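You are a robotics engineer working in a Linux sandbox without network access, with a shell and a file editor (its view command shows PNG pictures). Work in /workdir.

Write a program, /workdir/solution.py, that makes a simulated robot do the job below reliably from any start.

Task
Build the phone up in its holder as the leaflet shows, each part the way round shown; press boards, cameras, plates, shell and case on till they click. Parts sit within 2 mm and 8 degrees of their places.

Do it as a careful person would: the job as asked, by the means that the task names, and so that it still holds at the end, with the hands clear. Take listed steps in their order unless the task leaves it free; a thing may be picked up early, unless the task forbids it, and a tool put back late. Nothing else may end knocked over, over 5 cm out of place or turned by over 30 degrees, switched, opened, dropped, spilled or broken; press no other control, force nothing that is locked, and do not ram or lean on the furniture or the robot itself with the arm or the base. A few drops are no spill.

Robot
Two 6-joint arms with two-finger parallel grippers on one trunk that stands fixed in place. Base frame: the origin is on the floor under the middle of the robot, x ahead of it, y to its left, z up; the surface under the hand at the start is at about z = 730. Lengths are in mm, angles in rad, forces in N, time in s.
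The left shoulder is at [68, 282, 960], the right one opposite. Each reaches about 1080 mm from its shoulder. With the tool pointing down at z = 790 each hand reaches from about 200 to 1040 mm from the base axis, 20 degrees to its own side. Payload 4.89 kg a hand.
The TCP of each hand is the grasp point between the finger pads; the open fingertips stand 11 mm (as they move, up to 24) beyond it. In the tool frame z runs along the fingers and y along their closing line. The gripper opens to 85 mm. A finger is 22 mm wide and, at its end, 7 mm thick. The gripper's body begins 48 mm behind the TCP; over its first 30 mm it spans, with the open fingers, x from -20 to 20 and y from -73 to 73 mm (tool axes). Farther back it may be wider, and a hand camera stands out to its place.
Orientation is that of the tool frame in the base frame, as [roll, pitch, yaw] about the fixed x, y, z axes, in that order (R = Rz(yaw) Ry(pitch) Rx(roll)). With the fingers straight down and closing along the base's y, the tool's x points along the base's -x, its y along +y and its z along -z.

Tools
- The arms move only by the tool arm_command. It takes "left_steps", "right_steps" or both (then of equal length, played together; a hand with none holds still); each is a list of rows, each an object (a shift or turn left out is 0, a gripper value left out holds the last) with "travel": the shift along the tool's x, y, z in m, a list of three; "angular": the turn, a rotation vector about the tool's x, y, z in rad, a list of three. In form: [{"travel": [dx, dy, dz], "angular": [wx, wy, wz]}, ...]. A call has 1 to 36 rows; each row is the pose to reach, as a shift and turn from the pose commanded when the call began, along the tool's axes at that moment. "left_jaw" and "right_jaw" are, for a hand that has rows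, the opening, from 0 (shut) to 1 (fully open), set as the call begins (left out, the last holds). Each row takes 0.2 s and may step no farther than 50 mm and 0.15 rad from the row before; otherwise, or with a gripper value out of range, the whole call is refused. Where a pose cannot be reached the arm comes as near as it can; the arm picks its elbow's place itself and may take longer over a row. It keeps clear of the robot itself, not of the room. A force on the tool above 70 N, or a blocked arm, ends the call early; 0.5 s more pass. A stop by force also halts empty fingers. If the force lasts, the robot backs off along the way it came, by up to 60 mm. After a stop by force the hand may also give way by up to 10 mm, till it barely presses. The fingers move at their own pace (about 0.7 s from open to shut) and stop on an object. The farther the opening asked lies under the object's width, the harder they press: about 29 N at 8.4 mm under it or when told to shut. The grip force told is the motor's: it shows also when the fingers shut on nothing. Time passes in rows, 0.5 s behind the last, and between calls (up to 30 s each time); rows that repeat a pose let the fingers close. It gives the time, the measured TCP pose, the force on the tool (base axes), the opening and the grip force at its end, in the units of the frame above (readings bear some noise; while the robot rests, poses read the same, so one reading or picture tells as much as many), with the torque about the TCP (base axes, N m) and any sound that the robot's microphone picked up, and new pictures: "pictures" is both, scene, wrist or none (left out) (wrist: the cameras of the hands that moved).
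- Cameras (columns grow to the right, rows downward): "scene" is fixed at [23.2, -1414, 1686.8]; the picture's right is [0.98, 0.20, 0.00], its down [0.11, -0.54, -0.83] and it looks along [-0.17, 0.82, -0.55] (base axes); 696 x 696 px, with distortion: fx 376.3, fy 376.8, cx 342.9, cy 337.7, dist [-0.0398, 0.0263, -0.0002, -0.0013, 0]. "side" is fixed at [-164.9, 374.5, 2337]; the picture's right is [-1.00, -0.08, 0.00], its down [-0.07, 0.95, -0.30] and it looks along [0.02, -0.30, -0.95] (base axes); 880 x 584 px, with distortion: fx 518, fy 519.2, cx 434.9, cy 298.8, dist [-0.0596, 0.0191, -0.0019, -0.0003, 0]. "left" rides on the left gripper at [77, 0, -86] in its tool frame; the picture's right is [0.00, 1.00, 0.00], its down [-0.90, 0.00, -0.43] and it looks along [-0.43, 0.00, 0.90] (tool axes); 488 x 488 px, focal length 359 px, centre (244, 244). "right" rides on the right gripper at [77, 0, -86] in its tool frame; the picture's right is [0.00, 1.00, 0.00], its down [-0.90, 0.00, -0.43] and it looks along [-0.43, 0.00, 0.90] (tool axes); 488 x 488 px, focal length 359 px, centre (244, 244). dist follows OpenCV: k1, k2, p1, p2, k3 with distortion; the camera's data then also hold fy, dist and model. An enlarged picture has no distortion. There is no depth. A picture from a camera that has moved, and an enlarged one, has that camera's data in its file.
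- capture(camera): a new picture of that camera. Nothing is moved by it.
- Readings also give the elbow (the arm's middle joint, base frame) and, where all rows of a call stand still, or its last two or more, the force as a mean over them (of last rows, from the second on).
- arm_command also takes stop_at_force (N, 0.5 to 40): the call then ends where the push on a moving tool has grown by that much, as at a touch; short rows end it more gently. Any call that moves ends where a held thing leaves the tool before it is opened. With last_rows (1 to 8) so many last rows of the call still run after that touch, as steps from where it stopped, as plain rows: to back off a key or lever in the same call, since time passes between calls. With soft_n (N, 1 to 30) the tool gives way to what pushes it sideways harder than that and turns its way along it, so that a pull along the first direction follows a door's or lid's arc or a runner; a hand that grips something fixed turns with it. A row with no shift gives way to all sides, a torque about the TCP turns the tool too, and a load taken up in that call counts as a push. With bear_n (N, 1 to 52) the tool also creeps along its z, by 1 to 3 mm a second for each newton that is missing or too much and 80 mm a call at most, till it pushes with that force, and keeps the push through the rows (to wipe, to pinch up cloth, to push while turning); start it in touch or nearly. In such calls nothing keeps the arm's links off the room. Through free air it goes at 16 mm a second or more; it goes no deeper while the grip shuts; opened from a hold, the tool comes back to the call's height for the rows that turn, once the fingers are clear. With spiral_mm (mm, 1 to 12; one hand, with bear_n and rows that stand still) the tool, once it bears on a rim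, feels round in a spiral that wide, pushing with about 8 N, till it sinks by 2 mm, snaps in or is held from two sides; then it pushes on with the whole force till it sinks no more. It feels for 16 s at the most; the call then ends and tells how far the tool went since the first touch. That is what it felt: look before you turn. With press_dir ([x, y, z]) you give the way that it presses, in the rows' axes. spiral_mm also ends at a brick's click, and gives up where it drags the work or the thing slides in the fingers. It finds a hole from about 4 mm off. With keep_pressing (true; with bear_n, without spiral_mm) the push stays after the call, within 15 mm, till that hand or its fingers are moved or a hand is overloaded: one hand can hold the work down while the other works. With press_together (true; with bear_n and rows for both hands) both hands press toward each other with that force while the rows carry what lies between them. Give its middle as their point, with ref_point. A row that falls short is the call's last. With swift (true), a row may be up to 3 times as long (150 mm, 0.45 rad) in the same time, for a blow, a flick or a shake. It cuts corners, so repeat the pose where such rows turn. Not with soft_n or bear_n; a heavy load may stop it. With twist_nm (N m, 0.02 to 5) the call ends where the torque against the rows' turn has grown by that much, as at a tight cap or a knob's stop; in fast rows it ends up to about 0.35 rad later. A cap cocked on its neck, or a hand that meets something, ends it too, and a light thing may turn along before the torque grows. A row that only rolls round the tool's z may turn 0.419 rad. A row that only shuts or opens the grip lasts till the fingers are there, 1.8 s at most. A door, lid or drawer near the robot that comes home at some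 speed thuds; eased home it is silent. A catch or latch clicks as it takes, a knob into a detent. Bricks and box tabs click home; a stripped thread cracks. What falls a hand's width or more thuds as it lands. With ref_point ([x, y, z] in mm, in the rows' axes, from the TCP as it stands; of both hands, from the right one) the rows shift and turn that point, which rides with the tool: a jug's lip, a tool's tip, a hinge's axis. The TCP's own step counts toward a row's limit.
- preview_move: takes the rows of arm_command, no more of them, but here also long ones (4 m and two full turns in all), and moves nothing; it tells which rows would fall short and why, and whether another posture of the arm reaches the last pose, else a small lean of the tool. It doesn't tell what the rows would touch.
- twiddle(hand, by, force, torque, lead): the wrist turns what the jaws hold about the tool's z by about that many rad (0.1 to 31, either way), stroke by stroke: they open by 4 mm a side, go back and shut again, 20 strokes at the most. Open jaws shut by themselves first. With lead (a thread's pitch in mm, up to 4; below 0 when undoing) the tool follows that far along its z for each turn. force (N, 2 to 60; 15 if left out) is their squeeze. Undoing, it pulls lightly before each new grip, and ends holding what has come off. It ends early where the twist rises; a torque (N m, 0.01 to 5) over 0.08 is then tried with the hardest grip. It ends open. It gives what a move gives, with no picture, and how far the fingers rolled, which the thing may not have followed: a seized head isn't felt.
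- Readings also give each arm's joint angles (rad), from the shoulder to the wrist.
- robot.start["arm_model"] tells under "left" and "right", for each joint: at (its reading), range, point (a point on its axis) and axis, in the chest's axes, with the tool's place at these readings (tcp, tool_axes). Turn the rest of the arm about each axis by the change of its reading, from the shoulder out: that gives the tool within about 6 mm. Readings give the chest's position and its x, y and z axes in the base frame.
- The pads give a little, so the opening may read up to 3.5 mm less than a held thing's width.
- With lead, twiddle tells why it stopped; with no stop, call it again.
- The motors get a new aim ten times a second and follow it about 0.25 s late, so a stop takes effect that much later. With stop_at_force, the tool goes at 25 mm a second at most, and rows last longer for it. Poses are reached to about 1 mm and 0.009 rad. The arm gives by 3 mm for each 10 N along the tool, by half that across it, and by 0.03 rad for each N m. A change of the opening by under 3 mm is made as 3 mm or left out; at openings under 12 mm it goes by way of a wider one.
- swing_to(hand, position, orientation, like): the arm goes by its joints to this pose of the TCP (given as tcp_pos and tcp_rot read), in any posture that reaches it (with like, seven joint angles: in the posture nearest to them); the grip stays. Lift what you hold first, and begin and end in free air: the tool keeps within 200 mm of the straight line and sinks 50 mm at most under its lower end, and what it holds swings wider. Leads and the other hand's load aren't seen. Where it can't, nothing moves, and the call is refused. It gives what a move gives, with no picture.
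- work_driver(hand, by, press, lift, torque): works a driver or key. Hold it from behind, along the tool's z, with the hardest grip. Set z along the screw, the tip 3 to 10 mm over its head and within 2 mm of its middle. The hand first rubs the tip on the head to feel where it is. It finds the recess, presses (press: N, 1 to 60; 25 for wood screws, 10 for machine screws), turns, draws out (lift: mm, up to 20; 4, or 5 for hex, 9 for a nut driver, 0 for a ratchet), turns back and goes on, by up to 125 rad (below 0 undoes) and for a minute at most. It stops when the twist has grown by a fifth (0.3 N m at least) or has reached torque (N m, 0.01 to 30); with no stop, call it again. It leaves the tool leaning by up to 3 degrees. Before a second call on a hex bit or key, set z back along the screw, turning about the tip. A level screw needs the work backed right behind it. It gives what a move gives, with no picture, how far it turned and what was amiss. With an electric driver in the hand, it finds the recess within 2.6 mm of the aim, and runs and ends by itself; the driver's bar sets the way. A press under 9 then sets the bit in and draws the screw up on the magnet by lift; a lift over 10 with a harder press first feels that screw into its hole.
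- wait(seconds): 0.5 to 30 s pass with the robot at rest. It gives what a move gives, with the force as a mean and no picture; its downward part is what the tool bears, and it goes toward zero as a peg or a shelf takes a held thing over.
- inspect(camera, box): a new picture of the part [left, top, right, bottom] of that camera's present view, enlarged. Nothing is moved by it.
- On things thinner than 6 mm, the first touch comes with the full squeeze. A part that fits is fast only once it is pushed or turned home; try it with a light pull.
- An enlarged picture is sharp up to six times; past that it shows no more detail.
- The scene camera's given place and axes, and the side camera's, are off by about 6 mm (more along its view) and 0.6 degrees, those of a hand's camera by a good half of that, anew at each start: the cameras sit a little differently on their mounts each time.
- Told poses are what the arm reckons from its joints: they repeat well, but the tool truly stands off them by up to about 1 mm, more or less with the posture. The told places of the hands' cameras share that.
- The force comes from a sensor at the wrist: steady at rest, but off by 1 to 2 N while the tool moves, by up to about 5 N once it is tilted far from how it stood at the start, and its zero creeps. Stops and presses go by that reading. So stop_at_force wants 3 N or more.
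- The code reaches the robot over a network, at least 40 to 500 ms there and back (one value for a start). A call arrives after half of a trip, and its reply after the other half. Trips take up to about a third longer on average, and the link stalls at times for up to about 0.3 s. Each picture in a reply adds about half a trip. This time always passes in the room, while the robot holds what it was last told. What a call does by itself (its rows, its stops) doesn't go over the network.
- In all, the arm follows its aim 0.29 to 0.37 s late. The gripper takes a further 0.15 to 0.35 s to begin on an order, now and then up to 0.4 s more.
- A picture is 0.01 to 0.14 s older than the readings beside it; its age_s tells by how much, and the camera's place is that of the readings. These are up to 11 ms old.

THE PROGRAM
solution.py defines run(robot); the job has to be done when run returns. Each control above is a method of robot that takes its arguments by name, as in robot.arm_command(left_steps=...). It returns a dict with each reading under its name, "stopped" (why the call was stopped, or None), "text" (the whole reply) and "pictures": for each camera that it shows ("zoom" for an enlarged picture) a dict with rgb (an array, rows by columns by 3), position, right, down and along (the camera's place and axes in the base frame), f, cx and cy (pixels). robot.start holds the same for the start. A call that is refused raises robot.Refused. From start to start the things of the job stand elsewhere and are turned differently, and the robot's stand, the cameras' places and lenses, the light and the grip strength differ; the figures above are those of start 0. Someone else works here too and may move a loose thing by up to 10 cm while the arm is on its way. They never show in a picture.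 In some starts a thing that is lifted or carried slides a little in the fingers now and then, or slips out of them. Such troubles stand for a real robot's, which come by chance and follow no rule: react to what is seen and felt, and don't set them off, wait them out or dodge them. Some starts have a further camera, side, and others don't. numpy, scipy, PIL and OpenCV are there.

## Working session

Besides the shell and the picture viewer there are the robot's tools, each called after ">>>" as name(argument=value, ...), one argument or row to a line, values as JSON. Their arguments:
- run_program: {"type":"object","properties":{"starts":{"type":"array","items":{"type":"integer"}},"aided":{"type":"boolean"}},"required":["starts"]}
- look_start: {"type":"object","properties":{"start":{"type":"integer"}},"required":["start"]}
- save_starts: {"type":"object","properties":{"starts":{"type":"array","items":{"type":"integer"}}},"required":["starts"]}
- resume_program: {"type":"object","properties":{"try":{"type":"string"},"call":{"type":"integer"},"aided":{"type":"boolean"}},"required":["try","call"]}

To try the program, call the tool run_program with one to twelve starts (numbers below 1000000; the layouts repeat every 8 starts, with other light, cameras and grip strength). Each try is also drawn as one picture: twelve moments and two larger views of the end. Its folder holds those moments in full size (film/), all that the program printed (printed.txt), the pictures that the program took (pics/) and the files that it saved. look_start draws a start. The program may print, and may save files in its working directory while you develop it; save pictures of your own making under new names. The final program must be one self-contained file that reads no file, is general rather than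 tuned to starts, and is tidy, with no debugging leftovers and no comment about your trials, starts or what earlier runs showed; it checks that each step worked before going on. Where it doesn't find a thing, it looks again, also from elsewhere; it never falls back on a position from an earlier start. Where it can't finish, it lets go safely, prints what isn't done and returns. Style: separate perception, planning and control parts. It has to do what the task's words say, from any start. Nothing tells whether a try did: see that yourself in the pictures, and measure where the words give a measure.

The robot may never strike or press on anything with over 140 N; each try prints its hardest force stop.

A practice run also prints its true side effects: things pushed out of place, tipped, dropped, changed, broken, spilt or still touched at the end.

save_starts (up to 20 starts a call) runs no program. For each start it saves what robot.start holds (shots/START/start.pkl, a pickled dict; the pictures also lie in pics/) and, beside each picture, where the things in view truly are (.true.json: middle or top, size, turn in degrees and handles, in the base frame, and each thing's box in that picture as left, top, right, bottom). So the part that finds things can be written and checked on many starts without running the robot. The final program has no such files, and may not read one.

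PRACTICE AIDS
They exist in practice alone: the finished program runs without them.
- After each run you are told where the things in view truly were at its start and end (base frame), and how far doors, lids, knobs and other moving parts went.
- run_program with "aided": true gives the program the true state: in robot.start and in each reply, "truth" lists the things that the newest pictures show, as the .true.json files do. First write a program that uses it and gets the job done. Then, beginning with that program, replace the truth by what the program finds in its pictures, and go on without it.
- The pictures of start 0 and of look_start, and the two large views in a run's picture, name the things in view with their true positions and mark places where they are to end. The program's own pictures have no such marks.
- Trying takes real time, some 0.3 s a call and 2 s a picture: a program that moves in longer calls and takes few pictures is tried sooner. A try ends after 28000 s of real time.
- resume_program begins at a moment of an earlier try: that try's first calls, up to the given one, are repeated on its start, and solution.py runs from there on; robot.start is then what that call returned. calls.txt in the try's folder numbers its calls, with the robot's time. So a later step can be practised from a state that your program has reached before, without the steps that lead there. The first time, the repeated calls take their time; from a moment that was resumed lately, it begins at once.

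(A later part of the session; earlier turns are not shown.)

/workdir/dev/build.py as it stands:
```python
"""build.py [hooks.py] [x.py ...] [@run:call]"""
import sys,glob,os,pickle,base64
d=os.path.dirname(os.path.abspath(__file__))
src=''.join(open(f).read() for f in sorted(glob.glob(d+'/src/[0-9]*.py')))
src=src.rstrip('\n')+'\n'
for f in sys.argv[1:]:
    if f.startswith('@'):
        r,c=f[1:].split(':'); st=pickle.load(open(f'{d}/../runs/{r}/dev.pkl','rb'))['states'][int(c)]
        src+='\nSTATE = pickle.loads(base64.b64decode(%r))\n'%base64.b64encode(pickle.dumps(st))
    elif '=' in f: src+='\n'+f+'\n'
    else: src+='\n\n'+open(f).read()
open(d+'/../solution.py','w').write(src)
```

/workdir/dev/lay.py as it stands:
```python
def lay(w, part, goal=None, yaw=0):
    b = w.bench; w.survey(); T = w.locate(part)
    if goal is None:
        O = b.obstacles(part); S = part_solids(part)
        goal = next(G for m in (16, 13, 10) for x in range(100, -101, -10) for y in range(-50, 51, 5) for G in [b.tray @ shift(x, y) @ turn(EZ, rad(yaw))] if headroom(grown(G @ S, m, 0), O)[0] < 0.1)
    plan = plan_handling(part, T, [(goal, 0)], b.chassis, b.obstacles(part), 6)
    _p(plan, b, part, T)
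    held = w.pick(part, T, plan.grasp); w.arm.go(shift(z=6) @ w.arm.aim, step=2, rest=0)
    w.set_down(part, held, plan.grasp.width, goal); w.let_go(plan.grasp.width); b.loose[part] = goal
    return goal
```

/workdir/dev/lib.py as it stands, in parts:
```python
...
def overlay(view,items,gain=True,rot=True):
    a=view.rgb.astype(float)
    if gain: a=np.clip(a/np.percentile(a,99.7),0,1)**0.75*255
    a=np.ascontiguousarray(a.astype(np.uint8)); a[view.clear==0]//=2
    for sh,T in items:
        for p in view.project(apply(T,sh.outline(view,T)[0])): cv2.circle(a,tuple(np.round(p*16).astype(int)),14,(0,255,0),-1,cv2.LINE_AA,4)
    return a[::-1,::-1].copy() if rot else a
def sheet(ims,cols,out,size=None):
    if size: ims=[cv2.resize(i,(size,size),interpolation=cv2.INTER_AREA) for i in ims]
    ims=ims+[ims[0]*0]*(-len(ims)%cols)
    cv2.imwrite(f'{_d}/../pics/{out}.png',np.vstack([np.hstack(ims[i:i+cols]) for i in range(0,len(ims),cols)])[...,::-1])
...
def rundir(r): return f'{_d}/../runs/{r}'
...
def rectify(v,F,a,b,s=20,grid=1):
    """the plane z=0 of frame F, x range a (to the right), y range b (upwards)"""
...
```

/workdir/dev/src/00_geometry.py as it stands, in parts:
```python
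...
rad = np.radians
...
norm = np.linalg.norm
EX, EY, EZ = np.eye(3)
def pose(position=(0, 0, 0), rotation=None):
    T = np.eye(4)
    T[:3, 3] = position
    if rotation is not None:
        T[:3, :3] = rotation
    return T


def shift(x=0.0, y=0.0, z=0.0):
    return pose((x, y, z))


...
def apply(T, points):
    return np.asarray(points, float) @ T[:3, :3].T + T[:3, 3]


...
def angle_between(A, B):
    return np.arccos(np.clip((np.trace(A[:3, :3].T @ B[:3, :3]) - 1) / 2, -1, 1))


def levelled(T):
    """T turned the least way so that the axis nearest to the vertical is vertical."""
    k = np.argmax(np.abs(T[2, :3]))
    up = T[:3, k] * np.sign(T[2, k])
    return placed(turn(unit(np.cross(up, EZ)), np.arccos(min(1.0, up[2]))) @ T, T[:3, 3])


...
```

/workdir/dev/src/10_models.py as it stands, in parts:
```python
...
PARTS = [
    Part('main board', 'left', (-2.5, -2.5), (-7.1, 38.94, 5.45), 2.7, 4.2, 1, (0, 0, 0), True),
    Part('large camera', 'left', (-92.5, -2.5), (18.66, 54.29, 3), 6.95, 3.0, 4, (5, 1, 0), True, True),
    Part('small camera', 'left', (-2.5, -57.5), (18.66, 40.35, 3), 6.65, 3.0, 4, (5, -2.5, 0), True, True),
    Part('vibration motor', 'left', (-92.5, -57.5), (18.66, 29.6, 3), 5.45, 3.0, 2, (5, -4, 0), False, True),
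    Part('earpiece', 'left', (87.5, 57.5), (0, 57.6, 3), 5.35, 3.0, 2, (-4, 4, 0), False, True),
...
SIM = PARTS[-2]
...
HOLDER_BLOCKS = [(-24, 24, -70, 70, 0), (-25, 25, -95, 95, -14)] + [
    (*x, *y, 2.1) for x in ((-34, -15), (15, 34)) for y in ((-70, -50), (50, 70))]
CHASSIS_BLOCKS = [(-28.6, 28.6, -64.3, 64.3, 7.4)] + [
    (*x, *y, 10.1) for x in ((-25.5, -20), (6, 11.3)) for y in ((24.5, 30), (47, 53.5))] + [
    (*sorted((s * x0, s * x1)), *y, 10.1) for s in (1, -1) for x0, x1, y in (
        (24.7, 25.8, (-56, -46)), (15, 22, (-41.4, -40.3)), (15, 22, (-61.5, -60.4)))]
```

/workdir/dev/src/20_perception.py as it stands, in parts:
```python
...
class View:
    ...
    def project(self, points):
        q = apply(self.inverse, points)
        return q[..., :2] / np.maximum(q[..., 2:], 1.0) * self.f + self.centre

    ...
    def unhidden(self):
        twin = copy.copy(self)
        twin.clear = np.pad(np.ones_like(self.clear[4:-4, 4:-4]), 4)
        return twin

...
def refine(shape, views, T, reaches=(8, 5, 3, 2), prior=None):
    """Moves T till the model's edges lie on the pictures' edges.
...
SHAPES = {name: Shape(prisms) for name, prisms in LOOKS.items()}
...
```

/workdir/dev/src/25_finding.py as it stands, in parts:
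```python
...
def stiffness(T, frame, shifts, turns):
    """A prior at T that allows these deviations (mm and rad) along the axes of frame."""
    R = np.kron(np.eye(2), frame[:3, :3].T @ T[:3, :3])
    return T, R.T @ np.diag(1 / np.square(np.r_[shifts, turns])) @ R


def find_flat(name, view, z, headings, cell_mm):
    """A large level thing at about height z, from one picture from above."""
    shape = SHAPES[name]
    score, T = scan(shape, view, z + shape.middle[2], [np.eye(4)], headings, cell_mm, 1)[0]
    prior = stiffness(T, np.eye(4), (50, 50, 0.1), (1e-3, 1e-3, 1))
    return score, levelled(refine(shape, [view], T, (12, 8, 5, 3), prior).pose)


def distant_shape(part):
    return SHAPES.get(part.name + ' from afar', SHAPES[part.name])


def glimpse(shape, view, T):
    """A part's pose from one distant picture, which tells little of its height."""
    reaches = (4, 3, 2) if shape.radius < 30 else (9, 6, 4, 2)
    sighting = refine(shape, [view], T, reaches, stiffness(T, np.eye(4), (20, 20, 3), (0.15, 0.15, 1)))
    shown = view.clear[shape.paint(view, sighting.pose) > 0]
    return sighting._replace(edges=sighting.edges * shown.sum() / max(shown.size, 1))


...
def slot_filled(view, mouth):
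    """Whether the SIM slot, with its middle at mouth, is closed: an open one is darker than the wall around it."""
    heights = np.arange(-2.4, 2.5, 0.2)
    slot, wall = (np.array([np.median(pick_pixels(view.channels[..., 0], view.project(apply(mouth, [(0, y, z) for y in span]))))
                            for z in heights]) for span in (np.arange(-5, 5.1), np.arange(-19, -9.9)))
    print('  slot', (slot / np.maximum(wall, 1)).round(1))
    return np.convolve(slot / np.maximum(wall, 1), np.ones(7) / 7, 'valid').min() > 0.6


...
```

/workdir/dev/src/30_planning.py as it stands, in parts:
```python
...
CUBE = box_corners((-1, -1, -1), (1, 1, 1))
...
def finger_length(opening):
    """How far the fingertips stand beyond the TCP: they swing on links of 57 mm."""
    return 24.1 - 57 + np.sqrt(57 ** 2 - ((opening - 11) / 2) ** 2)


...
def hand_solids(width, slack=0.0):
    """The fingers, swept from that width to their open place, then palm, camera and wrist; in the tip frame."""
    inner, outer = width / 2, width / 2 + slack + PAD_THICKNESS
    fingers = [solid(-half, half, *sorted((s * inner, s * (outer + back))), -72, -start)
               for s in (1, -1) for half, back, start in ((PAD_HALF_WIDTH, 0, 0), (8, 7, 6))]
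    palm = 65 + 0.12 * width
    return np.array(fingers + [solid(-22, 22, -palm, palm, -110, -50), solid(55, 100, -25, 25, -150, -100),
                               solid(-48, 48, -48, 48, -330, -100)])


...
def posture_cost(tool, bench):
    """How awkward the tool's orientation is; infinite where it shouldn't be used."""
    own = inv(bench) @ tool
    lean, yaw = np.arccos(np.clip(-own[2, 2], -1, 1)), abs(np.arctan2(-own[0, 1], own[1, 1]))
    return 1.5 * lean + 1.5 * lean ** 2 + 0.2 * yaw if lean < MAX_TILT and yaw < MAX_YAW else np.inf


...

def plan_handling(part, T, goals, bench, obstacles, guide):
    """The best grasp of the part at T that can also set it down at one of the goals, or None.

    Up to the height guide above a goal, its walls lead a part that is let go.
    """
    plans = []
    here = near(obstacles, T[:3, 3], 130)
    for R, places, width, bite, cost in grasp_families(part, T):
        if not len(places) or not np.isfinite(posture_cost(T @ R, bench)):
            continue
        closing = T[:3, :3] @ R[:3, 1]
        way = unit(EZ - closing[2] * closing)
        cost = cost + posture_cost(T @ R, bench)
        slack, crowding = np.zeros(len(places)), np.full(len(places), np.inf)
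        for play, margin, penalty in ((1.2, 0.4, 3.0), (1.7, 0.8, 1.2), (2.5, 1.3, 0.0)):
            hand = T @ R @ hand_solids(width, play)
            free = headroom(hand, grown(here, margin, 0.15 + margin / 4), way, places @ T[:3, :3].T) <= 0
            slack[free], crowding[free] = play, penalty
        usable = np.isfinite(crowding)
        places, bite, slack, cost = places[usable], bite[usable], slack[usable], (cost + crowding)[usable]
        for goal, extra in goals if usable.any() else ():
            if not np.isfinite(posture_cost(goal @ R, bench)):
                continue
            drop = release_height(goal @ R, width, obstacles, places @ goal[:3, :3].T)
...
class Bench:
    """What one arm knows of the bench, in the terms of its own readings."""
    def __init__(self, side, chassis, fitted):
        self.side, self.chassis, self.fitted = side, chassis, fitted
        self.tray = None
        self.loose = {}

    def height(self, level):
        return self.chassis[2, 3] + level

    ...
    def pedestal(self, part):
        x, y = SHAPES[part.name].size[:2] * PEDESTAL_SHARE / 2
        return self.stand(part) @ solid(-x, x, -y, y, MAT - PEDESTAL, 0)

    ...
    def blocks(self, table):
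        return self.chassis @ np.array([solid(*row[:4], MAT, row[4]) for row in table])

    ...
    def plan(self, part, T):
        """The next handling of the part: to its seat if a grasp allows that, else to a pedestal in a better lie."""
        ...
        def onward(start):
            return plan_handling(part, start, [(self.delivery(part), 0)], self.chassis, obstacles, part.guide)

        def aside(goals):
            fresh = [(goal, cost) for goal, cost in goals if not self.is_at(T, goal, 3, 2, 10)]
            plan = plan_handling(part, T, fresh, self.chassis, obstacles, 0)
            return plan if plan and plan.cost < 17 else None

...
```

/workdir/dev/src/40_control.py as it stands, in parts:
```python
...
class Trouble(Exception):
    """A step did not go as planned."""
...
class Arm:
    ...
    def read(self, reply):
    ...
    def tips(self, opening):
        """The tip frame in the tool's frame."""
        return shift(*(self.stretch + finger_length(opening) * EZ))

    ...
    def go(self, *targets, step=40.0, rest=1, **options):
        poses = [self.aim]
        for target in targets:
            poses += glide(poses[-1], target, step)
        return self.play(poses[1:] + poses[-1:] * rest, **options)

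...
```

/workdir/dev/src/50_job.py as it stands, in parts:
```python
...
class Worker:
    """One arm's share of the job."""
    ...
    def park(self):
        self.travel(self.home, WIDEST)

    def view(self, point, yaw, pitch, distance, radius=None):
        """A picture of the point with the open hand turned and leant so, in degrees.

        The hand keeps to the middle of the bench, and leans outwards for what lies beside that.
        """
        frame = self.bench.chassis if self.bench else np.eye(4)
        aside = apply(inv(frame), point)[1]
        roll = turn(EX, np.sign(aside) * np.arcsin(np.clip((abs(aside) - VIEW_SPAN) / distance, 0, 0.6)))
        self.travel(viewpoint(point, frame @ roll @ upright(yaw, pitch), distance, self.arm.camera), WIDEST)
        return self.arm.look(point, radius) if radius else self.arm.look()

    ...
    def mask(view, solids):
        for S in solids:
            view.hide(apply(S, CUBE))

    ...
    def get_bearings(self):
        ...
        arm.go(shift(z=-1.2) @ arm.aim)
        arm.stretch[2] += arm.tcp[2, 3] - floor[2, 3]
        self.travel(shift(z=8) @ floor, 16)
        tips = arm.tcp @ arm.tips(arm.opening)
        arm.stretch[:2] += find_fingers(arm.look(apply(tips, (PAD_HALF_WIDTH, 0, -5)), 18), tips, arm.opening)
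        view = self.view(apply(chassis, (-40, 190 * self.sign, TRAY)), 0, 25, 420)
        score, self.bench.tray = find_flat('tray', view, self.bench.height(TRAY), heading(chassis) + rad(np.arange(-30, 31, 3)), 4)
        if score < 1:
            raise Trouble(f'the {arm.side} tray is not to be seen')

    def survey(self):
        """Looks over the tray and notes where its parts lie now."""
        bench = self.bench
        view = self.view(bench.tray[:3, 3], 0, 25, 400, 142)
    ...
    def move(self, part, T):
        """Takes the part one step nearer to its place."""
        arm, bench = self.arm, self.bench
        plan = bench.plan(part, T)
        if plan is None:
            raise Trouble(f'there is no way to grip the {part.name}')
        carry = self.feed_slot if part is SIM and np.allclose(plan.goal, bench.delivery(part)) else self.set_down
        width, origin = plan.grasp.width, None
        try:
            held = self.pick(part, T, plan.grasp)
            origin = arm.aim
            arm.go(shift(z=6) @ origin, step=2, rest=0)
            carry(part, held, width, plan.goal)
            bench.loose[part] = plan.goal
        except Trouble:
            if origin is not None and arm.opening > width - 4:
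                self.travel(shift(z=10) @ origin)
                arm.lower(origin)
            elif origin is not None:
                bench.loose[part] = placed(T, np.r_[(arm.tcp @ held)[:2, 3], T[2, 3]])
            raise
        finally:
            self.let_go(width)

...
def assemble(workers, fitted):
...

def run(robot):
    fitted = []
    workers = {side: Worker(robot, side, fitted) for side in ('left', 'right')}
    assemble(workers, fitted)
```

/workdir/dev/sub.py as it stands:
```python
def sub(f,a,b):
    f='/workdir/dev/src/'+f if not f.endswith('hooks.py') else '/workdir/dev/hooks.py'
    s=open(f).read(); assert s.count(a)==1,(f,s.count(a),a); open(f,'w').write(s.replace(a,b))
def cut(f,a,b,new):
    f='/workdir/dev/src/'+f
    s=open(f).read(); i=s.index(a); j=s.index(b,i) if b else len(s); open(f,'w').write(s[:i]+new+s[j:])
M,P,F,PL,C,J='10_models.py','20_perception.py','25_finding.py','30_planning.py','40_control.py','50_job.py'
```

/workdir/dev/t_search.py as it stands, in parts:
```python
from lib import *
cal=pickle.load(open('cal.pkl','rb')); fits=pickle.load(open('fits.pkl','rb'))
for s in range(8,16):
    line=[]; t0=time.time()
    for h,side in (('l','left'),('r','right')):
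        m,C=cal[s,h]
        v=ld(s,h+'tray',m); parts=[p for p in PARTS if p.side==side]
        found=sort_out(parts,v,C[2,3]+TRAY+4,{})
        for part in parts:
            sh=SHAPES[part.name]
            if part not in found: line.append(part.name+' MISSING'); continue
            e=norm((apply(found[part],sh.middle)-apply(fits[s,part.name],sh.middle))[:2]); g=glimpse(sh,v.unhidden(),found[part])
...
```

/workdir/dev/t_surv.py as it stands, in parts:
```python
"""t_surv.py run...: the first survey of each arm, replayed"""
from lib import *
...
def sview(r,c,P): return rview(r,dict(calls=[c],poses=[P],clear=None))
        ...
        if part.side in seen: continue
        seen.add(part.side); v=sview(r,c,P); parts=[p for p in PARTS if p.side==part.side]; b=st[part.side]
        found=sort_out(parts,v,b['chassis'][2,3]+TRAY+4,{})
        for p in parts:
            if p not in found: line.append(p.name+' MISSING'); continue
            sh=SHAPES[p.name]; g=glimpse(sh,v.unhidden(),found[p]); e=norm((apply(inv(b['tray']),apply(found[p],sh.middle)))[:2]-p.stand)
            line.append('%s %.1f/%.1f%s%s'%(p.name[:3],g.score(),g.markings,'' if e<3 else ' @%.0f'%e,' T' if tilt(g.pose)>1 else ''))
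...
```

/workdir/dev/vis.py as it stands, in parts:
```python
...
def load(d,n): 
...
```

>>> resume_program(
  try="016_start17",
  call=288,
)

```text
start 17: the program ran to its end; ended at 676 s after 137 calls; force stops 0; side effects: none; picture: runs/021_start17/film.png
truly, at the start (base frame, mm): earpiece middle [579.0, 247.0, 736.0], turned -91.0 degrees; loudspeaker middle [476.0, 223.0, 736.0], turned -93.0 degrees; lithium battery middle [633.0, -168.0, 743.0], turned -86.0 degrees; sim carrier middle [618.0, -241.0, 738.0], turned -76.0 degrees; main board middle [530.0, 210.0, 740.0], turned -89.0 degrees; board shield middle [594.0, 203.0, 738.0], turned -105.0 degrees; small camera middle [530.0, 140.0, 743.0], turned -90.0 degrees; charging board middle [621.0, 156.0, 739.0], turned -90.0 degrees; antenna plate middle [530.0, 255.0, 741.0], turned -90.0 degrees; rear shell middle [440.0, -200.0, 743.0], turned -90.0 degrees; bumper case middle [535.0, -200.0, 745.0], turned -90.0 degrees; precision driver middle [662.0, 351.0, 795.0], turned -90.0 degrees; precision driver middle [626.0, 351.0, 795.0], turned -90.0 degrees; precision driver middle [662.0, 387.0, 795.0], turned -90.0 degrees; precision driver middle [626.0, 387.0, 795.0], turned -90.0 degrees; precision driver middle [662.0, 423.0, 795.0], turned -90.0 degrees
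truly, at the end (base frame, mm): vibration motor middle [599.0, 30.0, 756.0], turned -93.0 degrees; lithium battery middle [633.0, -168.0, 743.0], turned -86.0 degrees; sim carrier middle [613.0, -229.0, 734.0], turned -70.0 degrees; main board middle [573.0, 39.0, 757.0], turned -90.0 degrees; board shield middle [594.0, 203.0, 738.0], turned -105.0 degrees; large camera middle [599.0, 54.0, 757.0], turned -90.0 degrees; small camera middle [599.0, 40.0, 756.0], turned -90.0 degrees; charging board middle [567.0, -51.0, 755.0], turned -89.0 degrees; antenna plate middle [530.0, 255.0, 741.0], turned -90.0 degrees; rear shell middle [440.0, -200.0, 743.0], turned -90.0 degrees; bumper case middle [535.0, -200.0, 745.0], turned -90.0 degrees; phone chassis middle [580.0, 0.0, 755.0], turned -90.0 degrees; bit ring middle [435.0, 405.0, 741.0], turned -90.0 degrees; top knob middle [445.0, 570.0, 741.0], turned -90.0 degrees; polishing cloth middle [662.0, -579.0, 754.0], its own corners [[599.0, -625.0, 733.0], [671.0, -673.0, 740.0], [695.0, -623.0, 733.0], [658.0, -475.0, 731.0]], 18% lying open; phone leaflet middle [864.0, 23.0, 863.0], turned -103.0 degrees
.................................................................................................................................................................................................................................................................................................................................................................................................................................................................................................................................................................................................................................................................................................................................................................................................................................................................................................................................................................................................................................................................................................................................................................................................................................................................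..................................................................................................................................................................................................................................................................................................................................................................................................................................................................................................................................................................................................................................................................................................................................................................................................................................................................................................................................................................................................................................................................................................................................................................................................................................................................................................................................
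```

```bash
cd /workdir && grep -v '^\.\.\.' runs/021_start17/printed.txt | cut -c1-120 | sed 's/  */ /g'
```

```text
 #301 measure 0.77/0.77/0.84 [ 38.1 -241.9 -13. ] [-33. -3.9 14.3]
 plan 8.0 w 22.9 bite 1.7 slack 1.7 at [ 0. -4.9 0.1] pick -75/33 -> [ 33. -228. -17.] -70/0
 #304 follow 0.67/0.77 [0.04 0.32 0.05] [-2.8 -0.3 -0.4] open 26.7
 #307 T: tcp-aim [0.1 1.23 1.13] F [-0.4 -0.2 1.5] open 17.2 
the fingers did not close on the SIM carrier
 #316 measure 0.80/0.80/0.76 [ 35.2 -244.1 -12.8] [-18.2 -14.2 18.2]
 plan 8.8 w 22.9 bite 2.9 slack 2.5 at [ 0. -7.7 -1.3] pick -70/14 -> [ 33. -228. -17.] -70/12
 #319 follow 0.73/0.81 [0.05 0.47 0.04] [ 3.2 0.4 -0.2] open 27.7
 #323 gripped 0.76/0.73 [ 0. -0.19 -0.24] [2.7 0. 0.4] open 23.1
 #326 in_hand 0.95 open 23.1
 drop 2.0 left 0.6 [-0.3 -1.1 -0.3] [0.1 0.07 2.59]
 #337 measure 0.81/0.81/0.72 [ 33.3 -228.1 -17.6] [-0. -0. 20.5]
[ 33.3 -228.1 -17. ] [-0. -0. 20.5]
across 20 touch 1.31 pic 341
across 32 touch 7.21 pic 346
along 28 touch 0.17 pic 351
top 0 touch 1.70 pic 356
across 20 touch 1.51 pic 361
[-4. -0.3 13.9] 20.1
closed 7.9 [-1.7 -0.7 13.8]
lifted 7.6
pic 366
 #374 measure 0.80/0.80/0.69 [ 33.6 -228.2 -17.5] [-0. -0. 20.4]
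along 28 touch 0.27 pic 378
[-2.6 -0.6 13.8] 28.7
 #380 stopped in row 2 (right hand): the held thing left the tool; the commanded pose is now the measured one
closed 18.2 [-0.1 -0.7 0.3]
lifted 17.2
pic 383
 #391 measure 0.81/0.81/0.67 [ 33.5 -228.6 -17.8] [-0. -0. 20.1]
pitched 20 touch 0.33 pic 395
[-3.5 -2.2 14.8] 19.5
closed 14.5 [-1.5 -1.8 14.7]
lifted 14.5
pic 400
 #408 measure 0.82/0.82/0.71 [ 32.8 -228.9 -17.4] [-0. -0. 19.5]
pitched back 20 touch 0.02 pic 412
[-2.4 -0.9 14. ] 20.1
closed 14.5 [-2.4 -1.1 14.4]
lifted 14.5
pic 417
 #425 measure 0.82/0.82/0.72 [ 32.6 -228.8 -17.6] [-0. -0. 19.6]
end call 425 cpu 8
```

```bash
cd /workdir/dev && cat > t_tmp.py <<'E'
from t_surv import *
r='021_start17'; d=pickle.load(open(rundir(r)+'/dev.pkl','rb')); st=list(d['states'].values())[-1]['right']
ims=[]
for c,op in ((356,0),(341,20)):
    P,tcp=d['looked'][c]; v=sview(r,c,P); tips=tcp@shift(*(st['stretch']+finger_length(op)*EZ))
    ims.append(rectify(v,tips@pose((8,0,0),np.c_[-EY,-EZ,EX]),(-28,28),(-3,30),s=13))
r='016_start19'; d=pickle.load(open(rundir(r)+'/dev.pkl','rb')); st=list(d['states'].values())[-1]['right']
e=[e for e in d['rec'] if e['kind']=='in_hand' and e['part']=='battery'][0]; c=e['calls'][0]
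P,tcp=d['looked'][c]; v=sview(r,c,P); tips=tcp@shift(*(st['stretch']+finger_length(50.5)*EZ))
ims.append(rectify(v,tips@pose((8,0,0),np.c_[-EY,-EZ,EX]),(0,56),(-3,30),s=13))
r='017_start19'; d=pickle.load(open(rundir(r)+'/dev.pkl','rb')); 
P,tcp=d['looked'][590]; v=sview(r,590,P); tips=tcp@shift(*(st['stretch']+finger_length(0)*EZ))
ims.append(rectify(v,tips@pose((8,0,0),np.c_[-EY,-EZ,EX]),(-42,42),(-3,46.5),s=13*56/84))
h=min(i.shape[0] for i in ims); w=min(i.shape[1] for i in ims)
sheet([i[:h,:w] for i in ims],2,'a')
E
python3 t_tmp.py
```

```text
(no output)
```

View /workdir/pics/a.png

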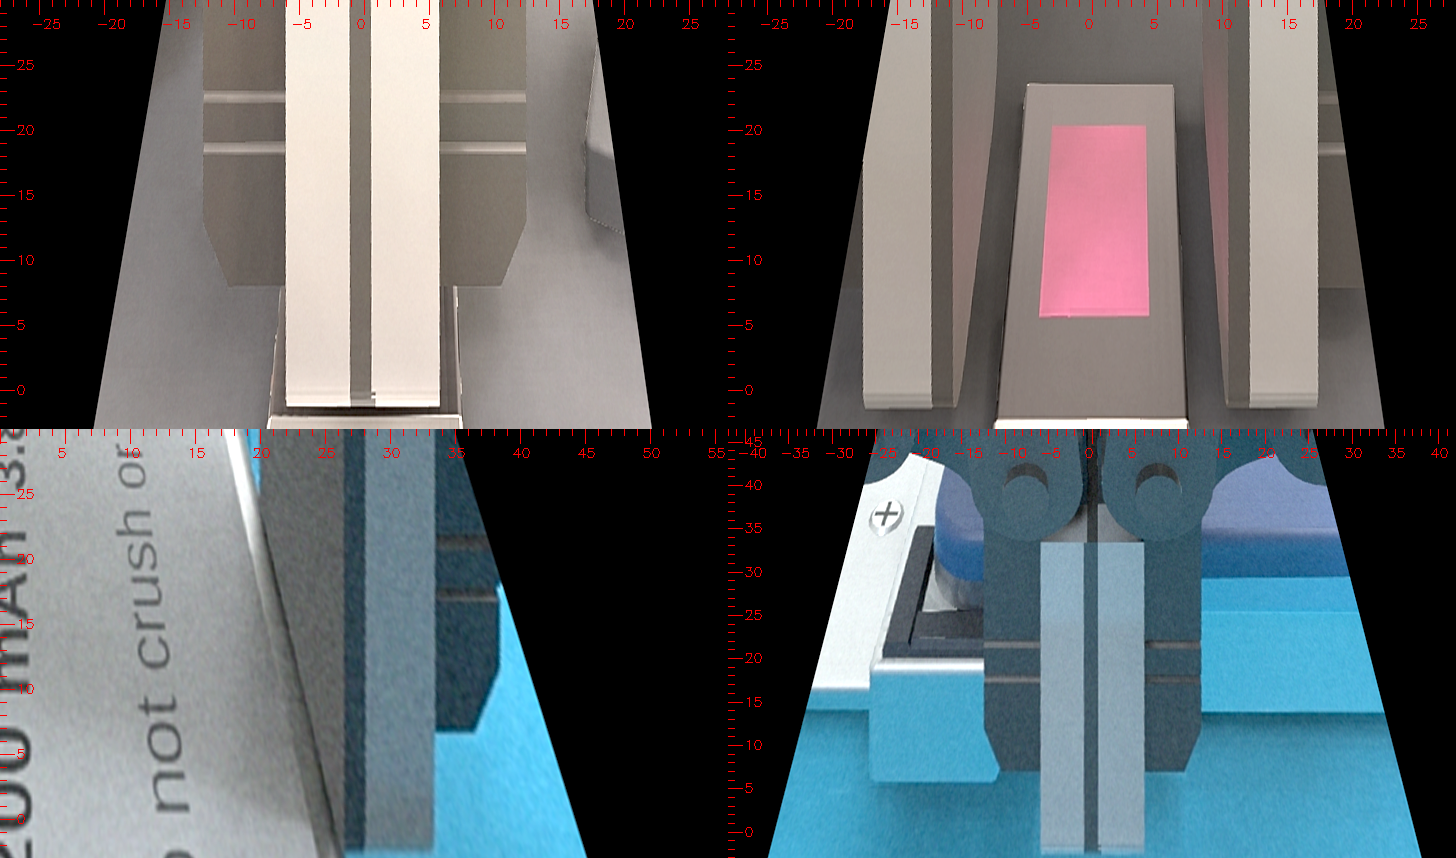

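```bash
cd /workdir/dev && ls ../runs/017_start19/film | tail -3; cat > t_tmp.py <<'E'
from t_surv import *
r='017_start19'; d=pickle.load(open(rundir(r)+'/dev.pkl','rb')); st=list(d['states'].values())[-1]['right']
ims=[]
def boxes(im,v,b):
    for p in PARTS:
        if p.side!=b.side: continue
        pts=v.project(apply(b.pedestal(p),CUBE))[1::2][[0,1,3,2]]; cv2.polylines(im,[np.round(pts*16).astype(np.int32)],True,(255,0,0),1,cv2.LINE_AA,4)
b=Bench('right',st['chassis'],[]); b.tray=st['tray']
v=sview(r,600,d['looked'][600][0]); s=2
v.rgb=cv2.resize(v.rgb,None,fx=s,fy=s,interpolation=cv2.INTER_CUBIC); v.f*=s; v.centre=(v.centre+.5)*s-.5; v.clear=np.ones(v.rgb.shape[:2],np.uint8)
im=overlay(v,[],rot=False); boxes(im,v,b); ims.append(im[::-1,::-1][:,170:800])
r='016_start19'; d=pickle.load(open(rundir(r)+'/dev.pkl','rb')); st=list(d['states'].values())[-1]['left']
b=Bench('left',st['chassis'],[]); b.tray=st['tray']; c=min(k for k in d['looked'] if k>414)
v=sview(r,c,d['looked'][c][0])
v.rgb=cv2.resize(v.rgb,None,fx=s,fy=s,interpolation=cv2.INTER_CUBIC); v.f*=s; v.centre=(v.centre+.5)*s-.5; v.clear=np.ones(v.rgb.shape[:2],np.uint8)
im=overlay(v,[],rot=False); boxes(im,v,b); ims.append(im[::-1,::-1][:,170:800])
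sheet(ims,2,'a')
E
python3 t_tmp.py
```

```text
09_782s.png
10_917s.png
11_1067s.png
```

View /workdir/pics/a.png

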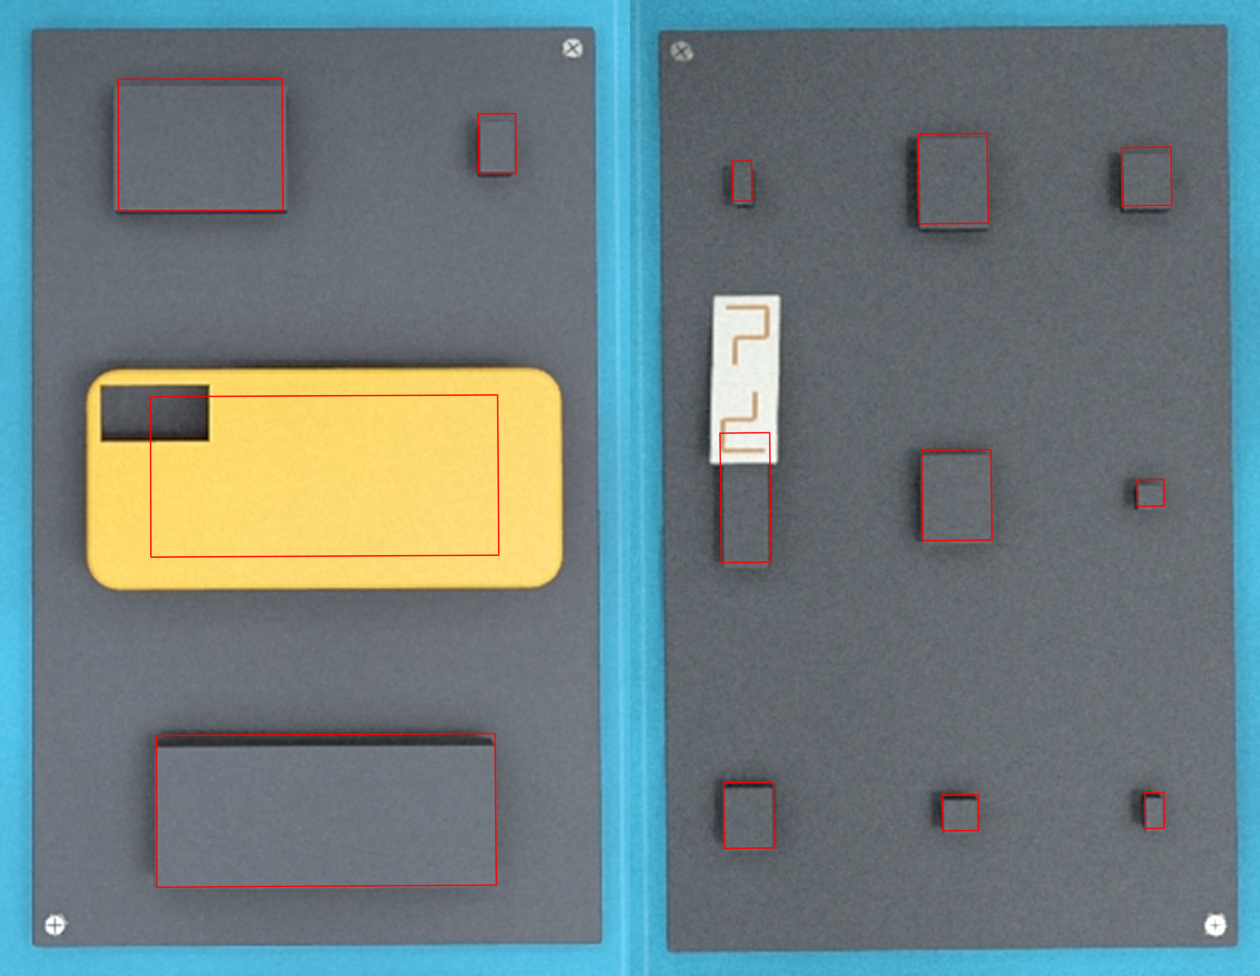

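```bash
cd /workdir && grep -h "^bearings" runs/016_start*/printed.txt | sed 's/.*tray//; s/  */ /g' | paste - - ; cat dev/t_plan.py
```

```text
 [ -46.51 -197.57 -16.97] [-0. -0. -0.1]	 [-46.11 197.32 -16.96] [ 0. 0. -0.]
 [ -46.95 -197.9 -16.97] [0. 0. 0.1]	 [-45.96 197.91 -16.99] [0. 0. 0.]
 [ -46.9 -197.06 -16.96] [ 0. -0. -0.1]	 [-46.03 197.6 -16.97] [-0. 0. 0.1]
 [ -46.32 -198.06 -16.99] [-0. -0. 0.]	 [-46.87 197.49 -16.98] [-0. 0. 0.1]
 [ -47.25 -196.41 -16.98] [-0. -0. 0.]	 [-45.61 198.73 -16.97] [ 0. 0. -0.]
 [ -46.8 -197.44 -16.98] [-0. -0. 0.]	 [-45.82 198.24 -16.96] [-0. 0. 0.]
 [ -46.79 -197.38 -16.97] [ 0. -0. 0.]	 [-47.22 197.29 -16.99] [-0. 0. 0.]
 [ -46.15 -197.89 -16.97] [ 0. 0. -0.]	 [-45.68 197.87 -16.99] [-0. -0. -0.]
from lib import *
cal=pickle.load(open('cal.pkl','rb')); fits=pickle.load(open('fits.pkl','rb'))
def desc(b,part,T,p):
    if p is None: return 'NONE'
    g=p.grasp; tool=inv(b.chassis)@T@g.tips; gt=inv(b.chassis)@p.goal
    drop=release_height(p.goal@g.tips,g.width,b.obstacles(part))[0]
    e=lambda M: 'yaw %4.0f lean %2.0f'%(np.degrees(np.arctan2(-M[0,1],M[1,1])),np.degrees(np.arccos(min(1,-M[2,2]))))
    return 'cost %4.1f w %4.1f slack %.1f at %s pick %s -> %s %s %s drop %.1f'%(p.cost,g.width,g.slack,g.tips[:3,3].round(1),e(tool),gt[:3,3].round(),up_axis(gt).astype(int),e(gt@g.tips),drop)
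if __name__=='__main__':
  seen=set()
  for s in range(8,16):
    fitted=[]; B={}
    for side in('left','right'):
        b=B[side]=Bench(side,cal[s,side[0]][1],fitted); b.tray=b.chassis@shift(-47.5,197.5 if side=='left' else -197.5,TRAY)
        b.loose={p:b.rested(p,fits[s,p.name]) for p in PARTS if p.side==side}
    for part in PARTS:
        b=B[part.side]
        if len(sys.argv)<2 or sys.argv[1] in part.name:
          for k in range(5):
            T=best_way_round(part,b.loose[part],b.chassis); t0=time.time(); p=b.plan(part,T); dt=time.time()-t0
            key=(part.name,round(p.cost) if p else -1,k)
            if key not in seen or k or p is None or np.any(p.goal!=b.delivery(part)): print(s%8,part.name[:9].ljust(9),'t%3.0f'%np.degrees(tilt(T)),desc(b,part,T,p),'%.1fs'%dt)
            seen.add(key)
            if p is None or np.all(p.goal==b.delivery(part)): break
            b.loose[part]=p.goal
        del b.loose[part]; fitted.append(part)
```

```bash
cd /workdir/dev && python3 - <<'E'
from sub import *
sub(J,'''            raise Trouble(f'the {arm.side} tray is not to be seen')
''','''            raise Trouble(f'the {arm.side} tray is not to be seen')
        x, y = SHAPES['tray'].size[:2] / 2 - 12
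        views = [self.view(apply(self.bench.tray, (end * x, -self.sign * y, 0)), 0, 25, 200, 36) for end in (1, -1)]
        self.bench.tray = refine_flat('tray', views, self.bench.tray)
''')
sub(F,'''def find_flat(name''','''def refine_flat(name, views, T):
    """The pose of a large level thing that lies at about T and at that height."""
    return levelled(refine(SHAPES[name], views, T, (12, 8, 5, 3), stiffness(T, np.eye(4), (50, 50, 0.1), (1e-3, 1e-3, 1))).pose)


def find_flat(name''')
sub(F,'''    prior = stiffness(T, np.eye(4), (50, 50, 0.1), (1e-3, 1e-3, 1))
    return score, levelled(refine(shape, [view], T, (12, 8, 5, 3), prior).pose)
''','''    return score, refine_flat(name, [view], T)
''')
sub(PL,"(8, 7, 6))]","(8, 7.3, 5.5))]")
sub(PL,"def plan_handling(part, T, goals, bench, obstacles, guide):","def plan_handling(part, T, goals, bench, obstacles, guide, failed=()):")
sub(PL,'''    Up to the height guide above a goal, its walls lead a part that is let go.
''','''    Up to the height guide above a goal, its walls lead a part that is let go.
    Grasps like the failed ones (tip frames, as they stood) cost more.
''')
sub(PL,'''        cost = cost + posture_cost(T @ R, bench)
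''','''        cost = cost + posture_cost(T @ R, bench)
        for other in (other for other in failed if angle_between(T @ R, other) < rad(7)):
            cost += 2.5 * np.exp(-norm(apply(T, places) - other[:3, 3], axis=1) / 12)
''')
sub(PL,"        self.loose = {}\n","        self.loose = {}     # where the parts that aren't fitted were last known\n        self.failed = []    # the tip frames of grasps that did not hold\n")
sub(PL,"self.chassis, obstacles, part.guide)","self.chassis, obstacles, part.guide, self.failed)")
sub(PL,"self.chassis, obstacles, 0)","self.chassis, obstacles, 0, self.failed)")
sub(J,'''        except Trouble:
            if origin is not None and arm.opening''','''        except Trouble:
            bench.failed.append(T @ plan.grasp.tips)
            if origin is not None and arm.opening''')
cut(J,"def run(robot):",None,'''def run(robot):
    fitted = []
    workers = {side: Worker(robot, side, fitted) for side in ('left', 'right')}
    try:
        assemble(workers, fitted)
    except (Trouble, robot.Refused) as trouble:
        print(f'Stopped: {trouble}. Not done: {", ".join(part.name for part in PARTS if part not in fitted) or "nothing"}.')
        for worker in workers.values():
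            worker.withdraw()
''')
sub(J,'''    def view(self, point''','''    def withdraw(self):
        """Parks the arm if it can be, whatever came before."""
        try:
            self.park()
        except (Trouble, self.arm.robot.Refused) as trouble:
            print(f'Not parked: {trouble}.')

    def view(self, point''')
sub(F,"    print('  slot', (slot / np.maximum(wall, 1)).round(1))\n","    print('  slot %.2f' % np.convolve(slot / np.maximum(wall, 1), np.ones(7) / 7, 'valid').min())\n")
s=open('t_surv.py').read().replace("b=st[part.side]\n        found","b=st[part.side]\n        Worker.mask(v,Bench(part.side,b['chassis'],[]).blocks(HOLDER_BLOCKS+CHASSIS_BLOCKS[:1]))\n        found").replace("glimpse(sh,v.unhidden()","glimpse(distant_shape(p),v.unhidden()"); open('t_surv.py','w').write(s)
s=open('t_search.py').read().replace("        found=sort_out","        Worker.mask(v,Bench(side,C,[]).blocks(HOLDER_BLOCKS+CHASSIS_BLOCKS[:1])); found=sort_out").replace("glimpse(sh,v.unhidden()","glimpse(distant_shape(part),v.unhidden()"); open('t_search.py','w').write(s)
E
(python3 t_search.py | grep -o "^[0-9]*\|vib[^e]*\|OFF....\|[a-z]* MISSING" | tr '\n' ' ' > /tmp/a.txt &
python3 t_surv.py 016_16 016_17 016_18 016_19 016_20 016_21 016_22 016_23 | grep -o "^[0-9]*\|vib[^e]*\|[a-z]* MISSING" | tr '\n' ' '; wait); echo; cat /tmp/a.txt; echo; python3 t_plan.py | grep -i "none\|bump\|SIM\|ear" | cut -c1-150 | sed 's/  */ /g'
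```

```text
16 vib 1.4/0.0 T  17 vib 1.4/0.0 @3 T  18 vib 1.4/0.0 T  19 vib 1.4/0.0 T  20 vib 1.2/0.0  21 vib 1.3/0.0 T  22 vib 1.4/0.0 T  23 vib 1.4/0.0 T  
8 vib 1.4/0.0 T  9 vib 1.3/0.0  10 vib 1.5/0.0 T  11 vib 1.4/0.0 T  12 vib 1.4/0.0 T  13 vib 1.5/0.0 T  14 vib 1.4/0.0  15 vib 1.4/0.0 T  
0 earpiece t 0 cost 3.2 w 7.2 slack 2.5 at [-6.3 0. 2.3] pick yaw -7 lean 0 -> [-0. 58. 3.] [0 0 1] yaw -0 lean 0 drop 3.2 1.8s
0 rear shel t 0 cost 0.6 w 57.2 slack 2.5 at [0. 0. 1.8] pick yaw 90 lean 0 -> [ 0. -0. 6.] [0 0 1] yaw 90 lean 0 drop 0.0 2.6s
0 SIM carri t 0 cost 3.3 w 14.3 slack 2.5 at [-8.4 0. -1.6] pick yaw 0 lean 12 -> [-32. 39. 3.] [0 0 1] yaw 0 lean 12 drop 0.4 0.9s
0 bumper ca t 0 cost 0.6 w 61.0 slack 2.5 at [0. 0. 3.] pick yaw 84 lean 0 -> [0. 0. 3.] [0 0 1] yaw 90 lean 0 drop 0.0 2.5s
1 SIM carri t 34 cost 7.7 w 22.9 slack 2.5 at [ 0. -7. 0.8] pick yaw -75 lean 46 -> [ 50. -250. -10.] [0 0 1] yaw -90 lean 12 drop 0.0 0.9s
1 SIM carri t 0 cost 3.3 w 14.3 slack 2.5 at [-8.4 0. -1.6] pick yaw 0 lean 12 -> [-32. 39. 3.] [0 0 1] yaw 0 lean 12 drop 0.4 0.9s
2 SIM carri t 29 cost 4.0 w 22.9 slack 1.7 at [ 0. -4.2 -2. ] pick yaw -104 lean 17 -> [ 50. -250. -10.] [0 0 1] yaw -90 lean 12 drop 0.0 0.9s
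2 SIM carri t 0 cost 3.3 w 14.3 slack 2.5 at [-8.4 0. -1.6] pick yaw 0 lean 12 -> [-32. 39. 3.] [0 0 1] yaw 0 lean 12 drop 0.4 0.9s
3 SIM carri t 30 cost 2.8 w 22.9 slack 2.5 at [ 0. -4.2 -2. ] pick yaw -99 lean 18 -> [ 50. -250. -10.] [0 0 1] yaw -90 lean 12 drop 0.0 0.9s
3 SIM carri t 0 cost 3.3 w 14.3 slack 2.5 at [-8.4 0. -1.6] pick yaw -0 lean 12 -> [-32. 39. 3.] [0 0 1] yaw -0 lean 12 drop 0.4 0.9s
4 SIM carri t 28 cost 4.5 w 14.3 slack 1.2 at [-2.1 0. -0.6] pick yaw 5 lean 16 -> [ 50. -250. -10.] [0 0 1] yaw -0 lean 12 drop 0.0 1.0s
4 SIM carri t 0 cost 3.3 w 14.3 slack 2.5 at [-8.4 0. -1.6] pick yaw -0 lean 12 -> [-32. 39. 3.] [0 0 1] yaw -0 lean 12 drop 0.4 0.9s
5 earpiece t 20 cost 1.1 w 7.2 slack 2.5 at [-4.2 0. 2.6] pick yaw 29 lean 8 -> [-140. 140. -10.] [0 0 1] yaw -0 lean 12 drop 0.0 1.8s
5 earpiece t 0 cost 3.1 w 7.2 slack 2.5 at [-6.3 0. 2.3] pick yaw -0 lean 0 -> [ 0. 58. 3.] [0 0 1] yaw -0 lean 0 drop 3.2 1.7s
6 earpiece t180 cost 10.7 w 15.2 slack 2.5 at [ 0. -3.4 -3.9] pick yaw -89 lean 50 -> [-143. 195. -6.] [0 1 0] yaw -0 lean 40 drop 0.2 2.3s
6 earpiece t 90 cost 5.1 w 15.2 slack 2.5 at [ 0. -1.2 0.5] pick yaw -0 lean 50 -> [-140. 140. -10.] [0 0 1] yaw -90 lean 40 drop 0.0 2.0s
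6 earpiece t 0 cost 3.1 w 7.2 slack 2.5 at [-6.3 0. 2.3] pick yaw 0 lean 0 -> [-0. 58. 3.] [0 0 1] yaw 0 lean 0 drop 3.2 2.0s
7 earpiece t 0 cost 0.4 w 7.2 slack 2.5 at [2.8 0. 1.2] pick yaw -29 lean 0 -> [-140. 140. -10.] [0 0 1] yaw -0 lean 0 drop 0.0 2.2s
7 earpiece t 0 cost 3.1 w 7.2 slack 2.5 at [-6.3 0. 2.3] pick yaw -0 lean 0 -> [-0. 58. 3.] [0 0 1] yaw -0 lean 0 drop 3.2 2.1s
```

```bash
cd /workdir
python3 dev/build.py hooks.py
```

```text
Traceback (most recent call last):
  File "/workdir/dev/build.py", line 11, in <module>
    else: src+='\n\n'+open(f).read()
                      ~~~~^^^
FileNotFoundError: [Errno 2] No such file or directory: 'hooks.py'
```

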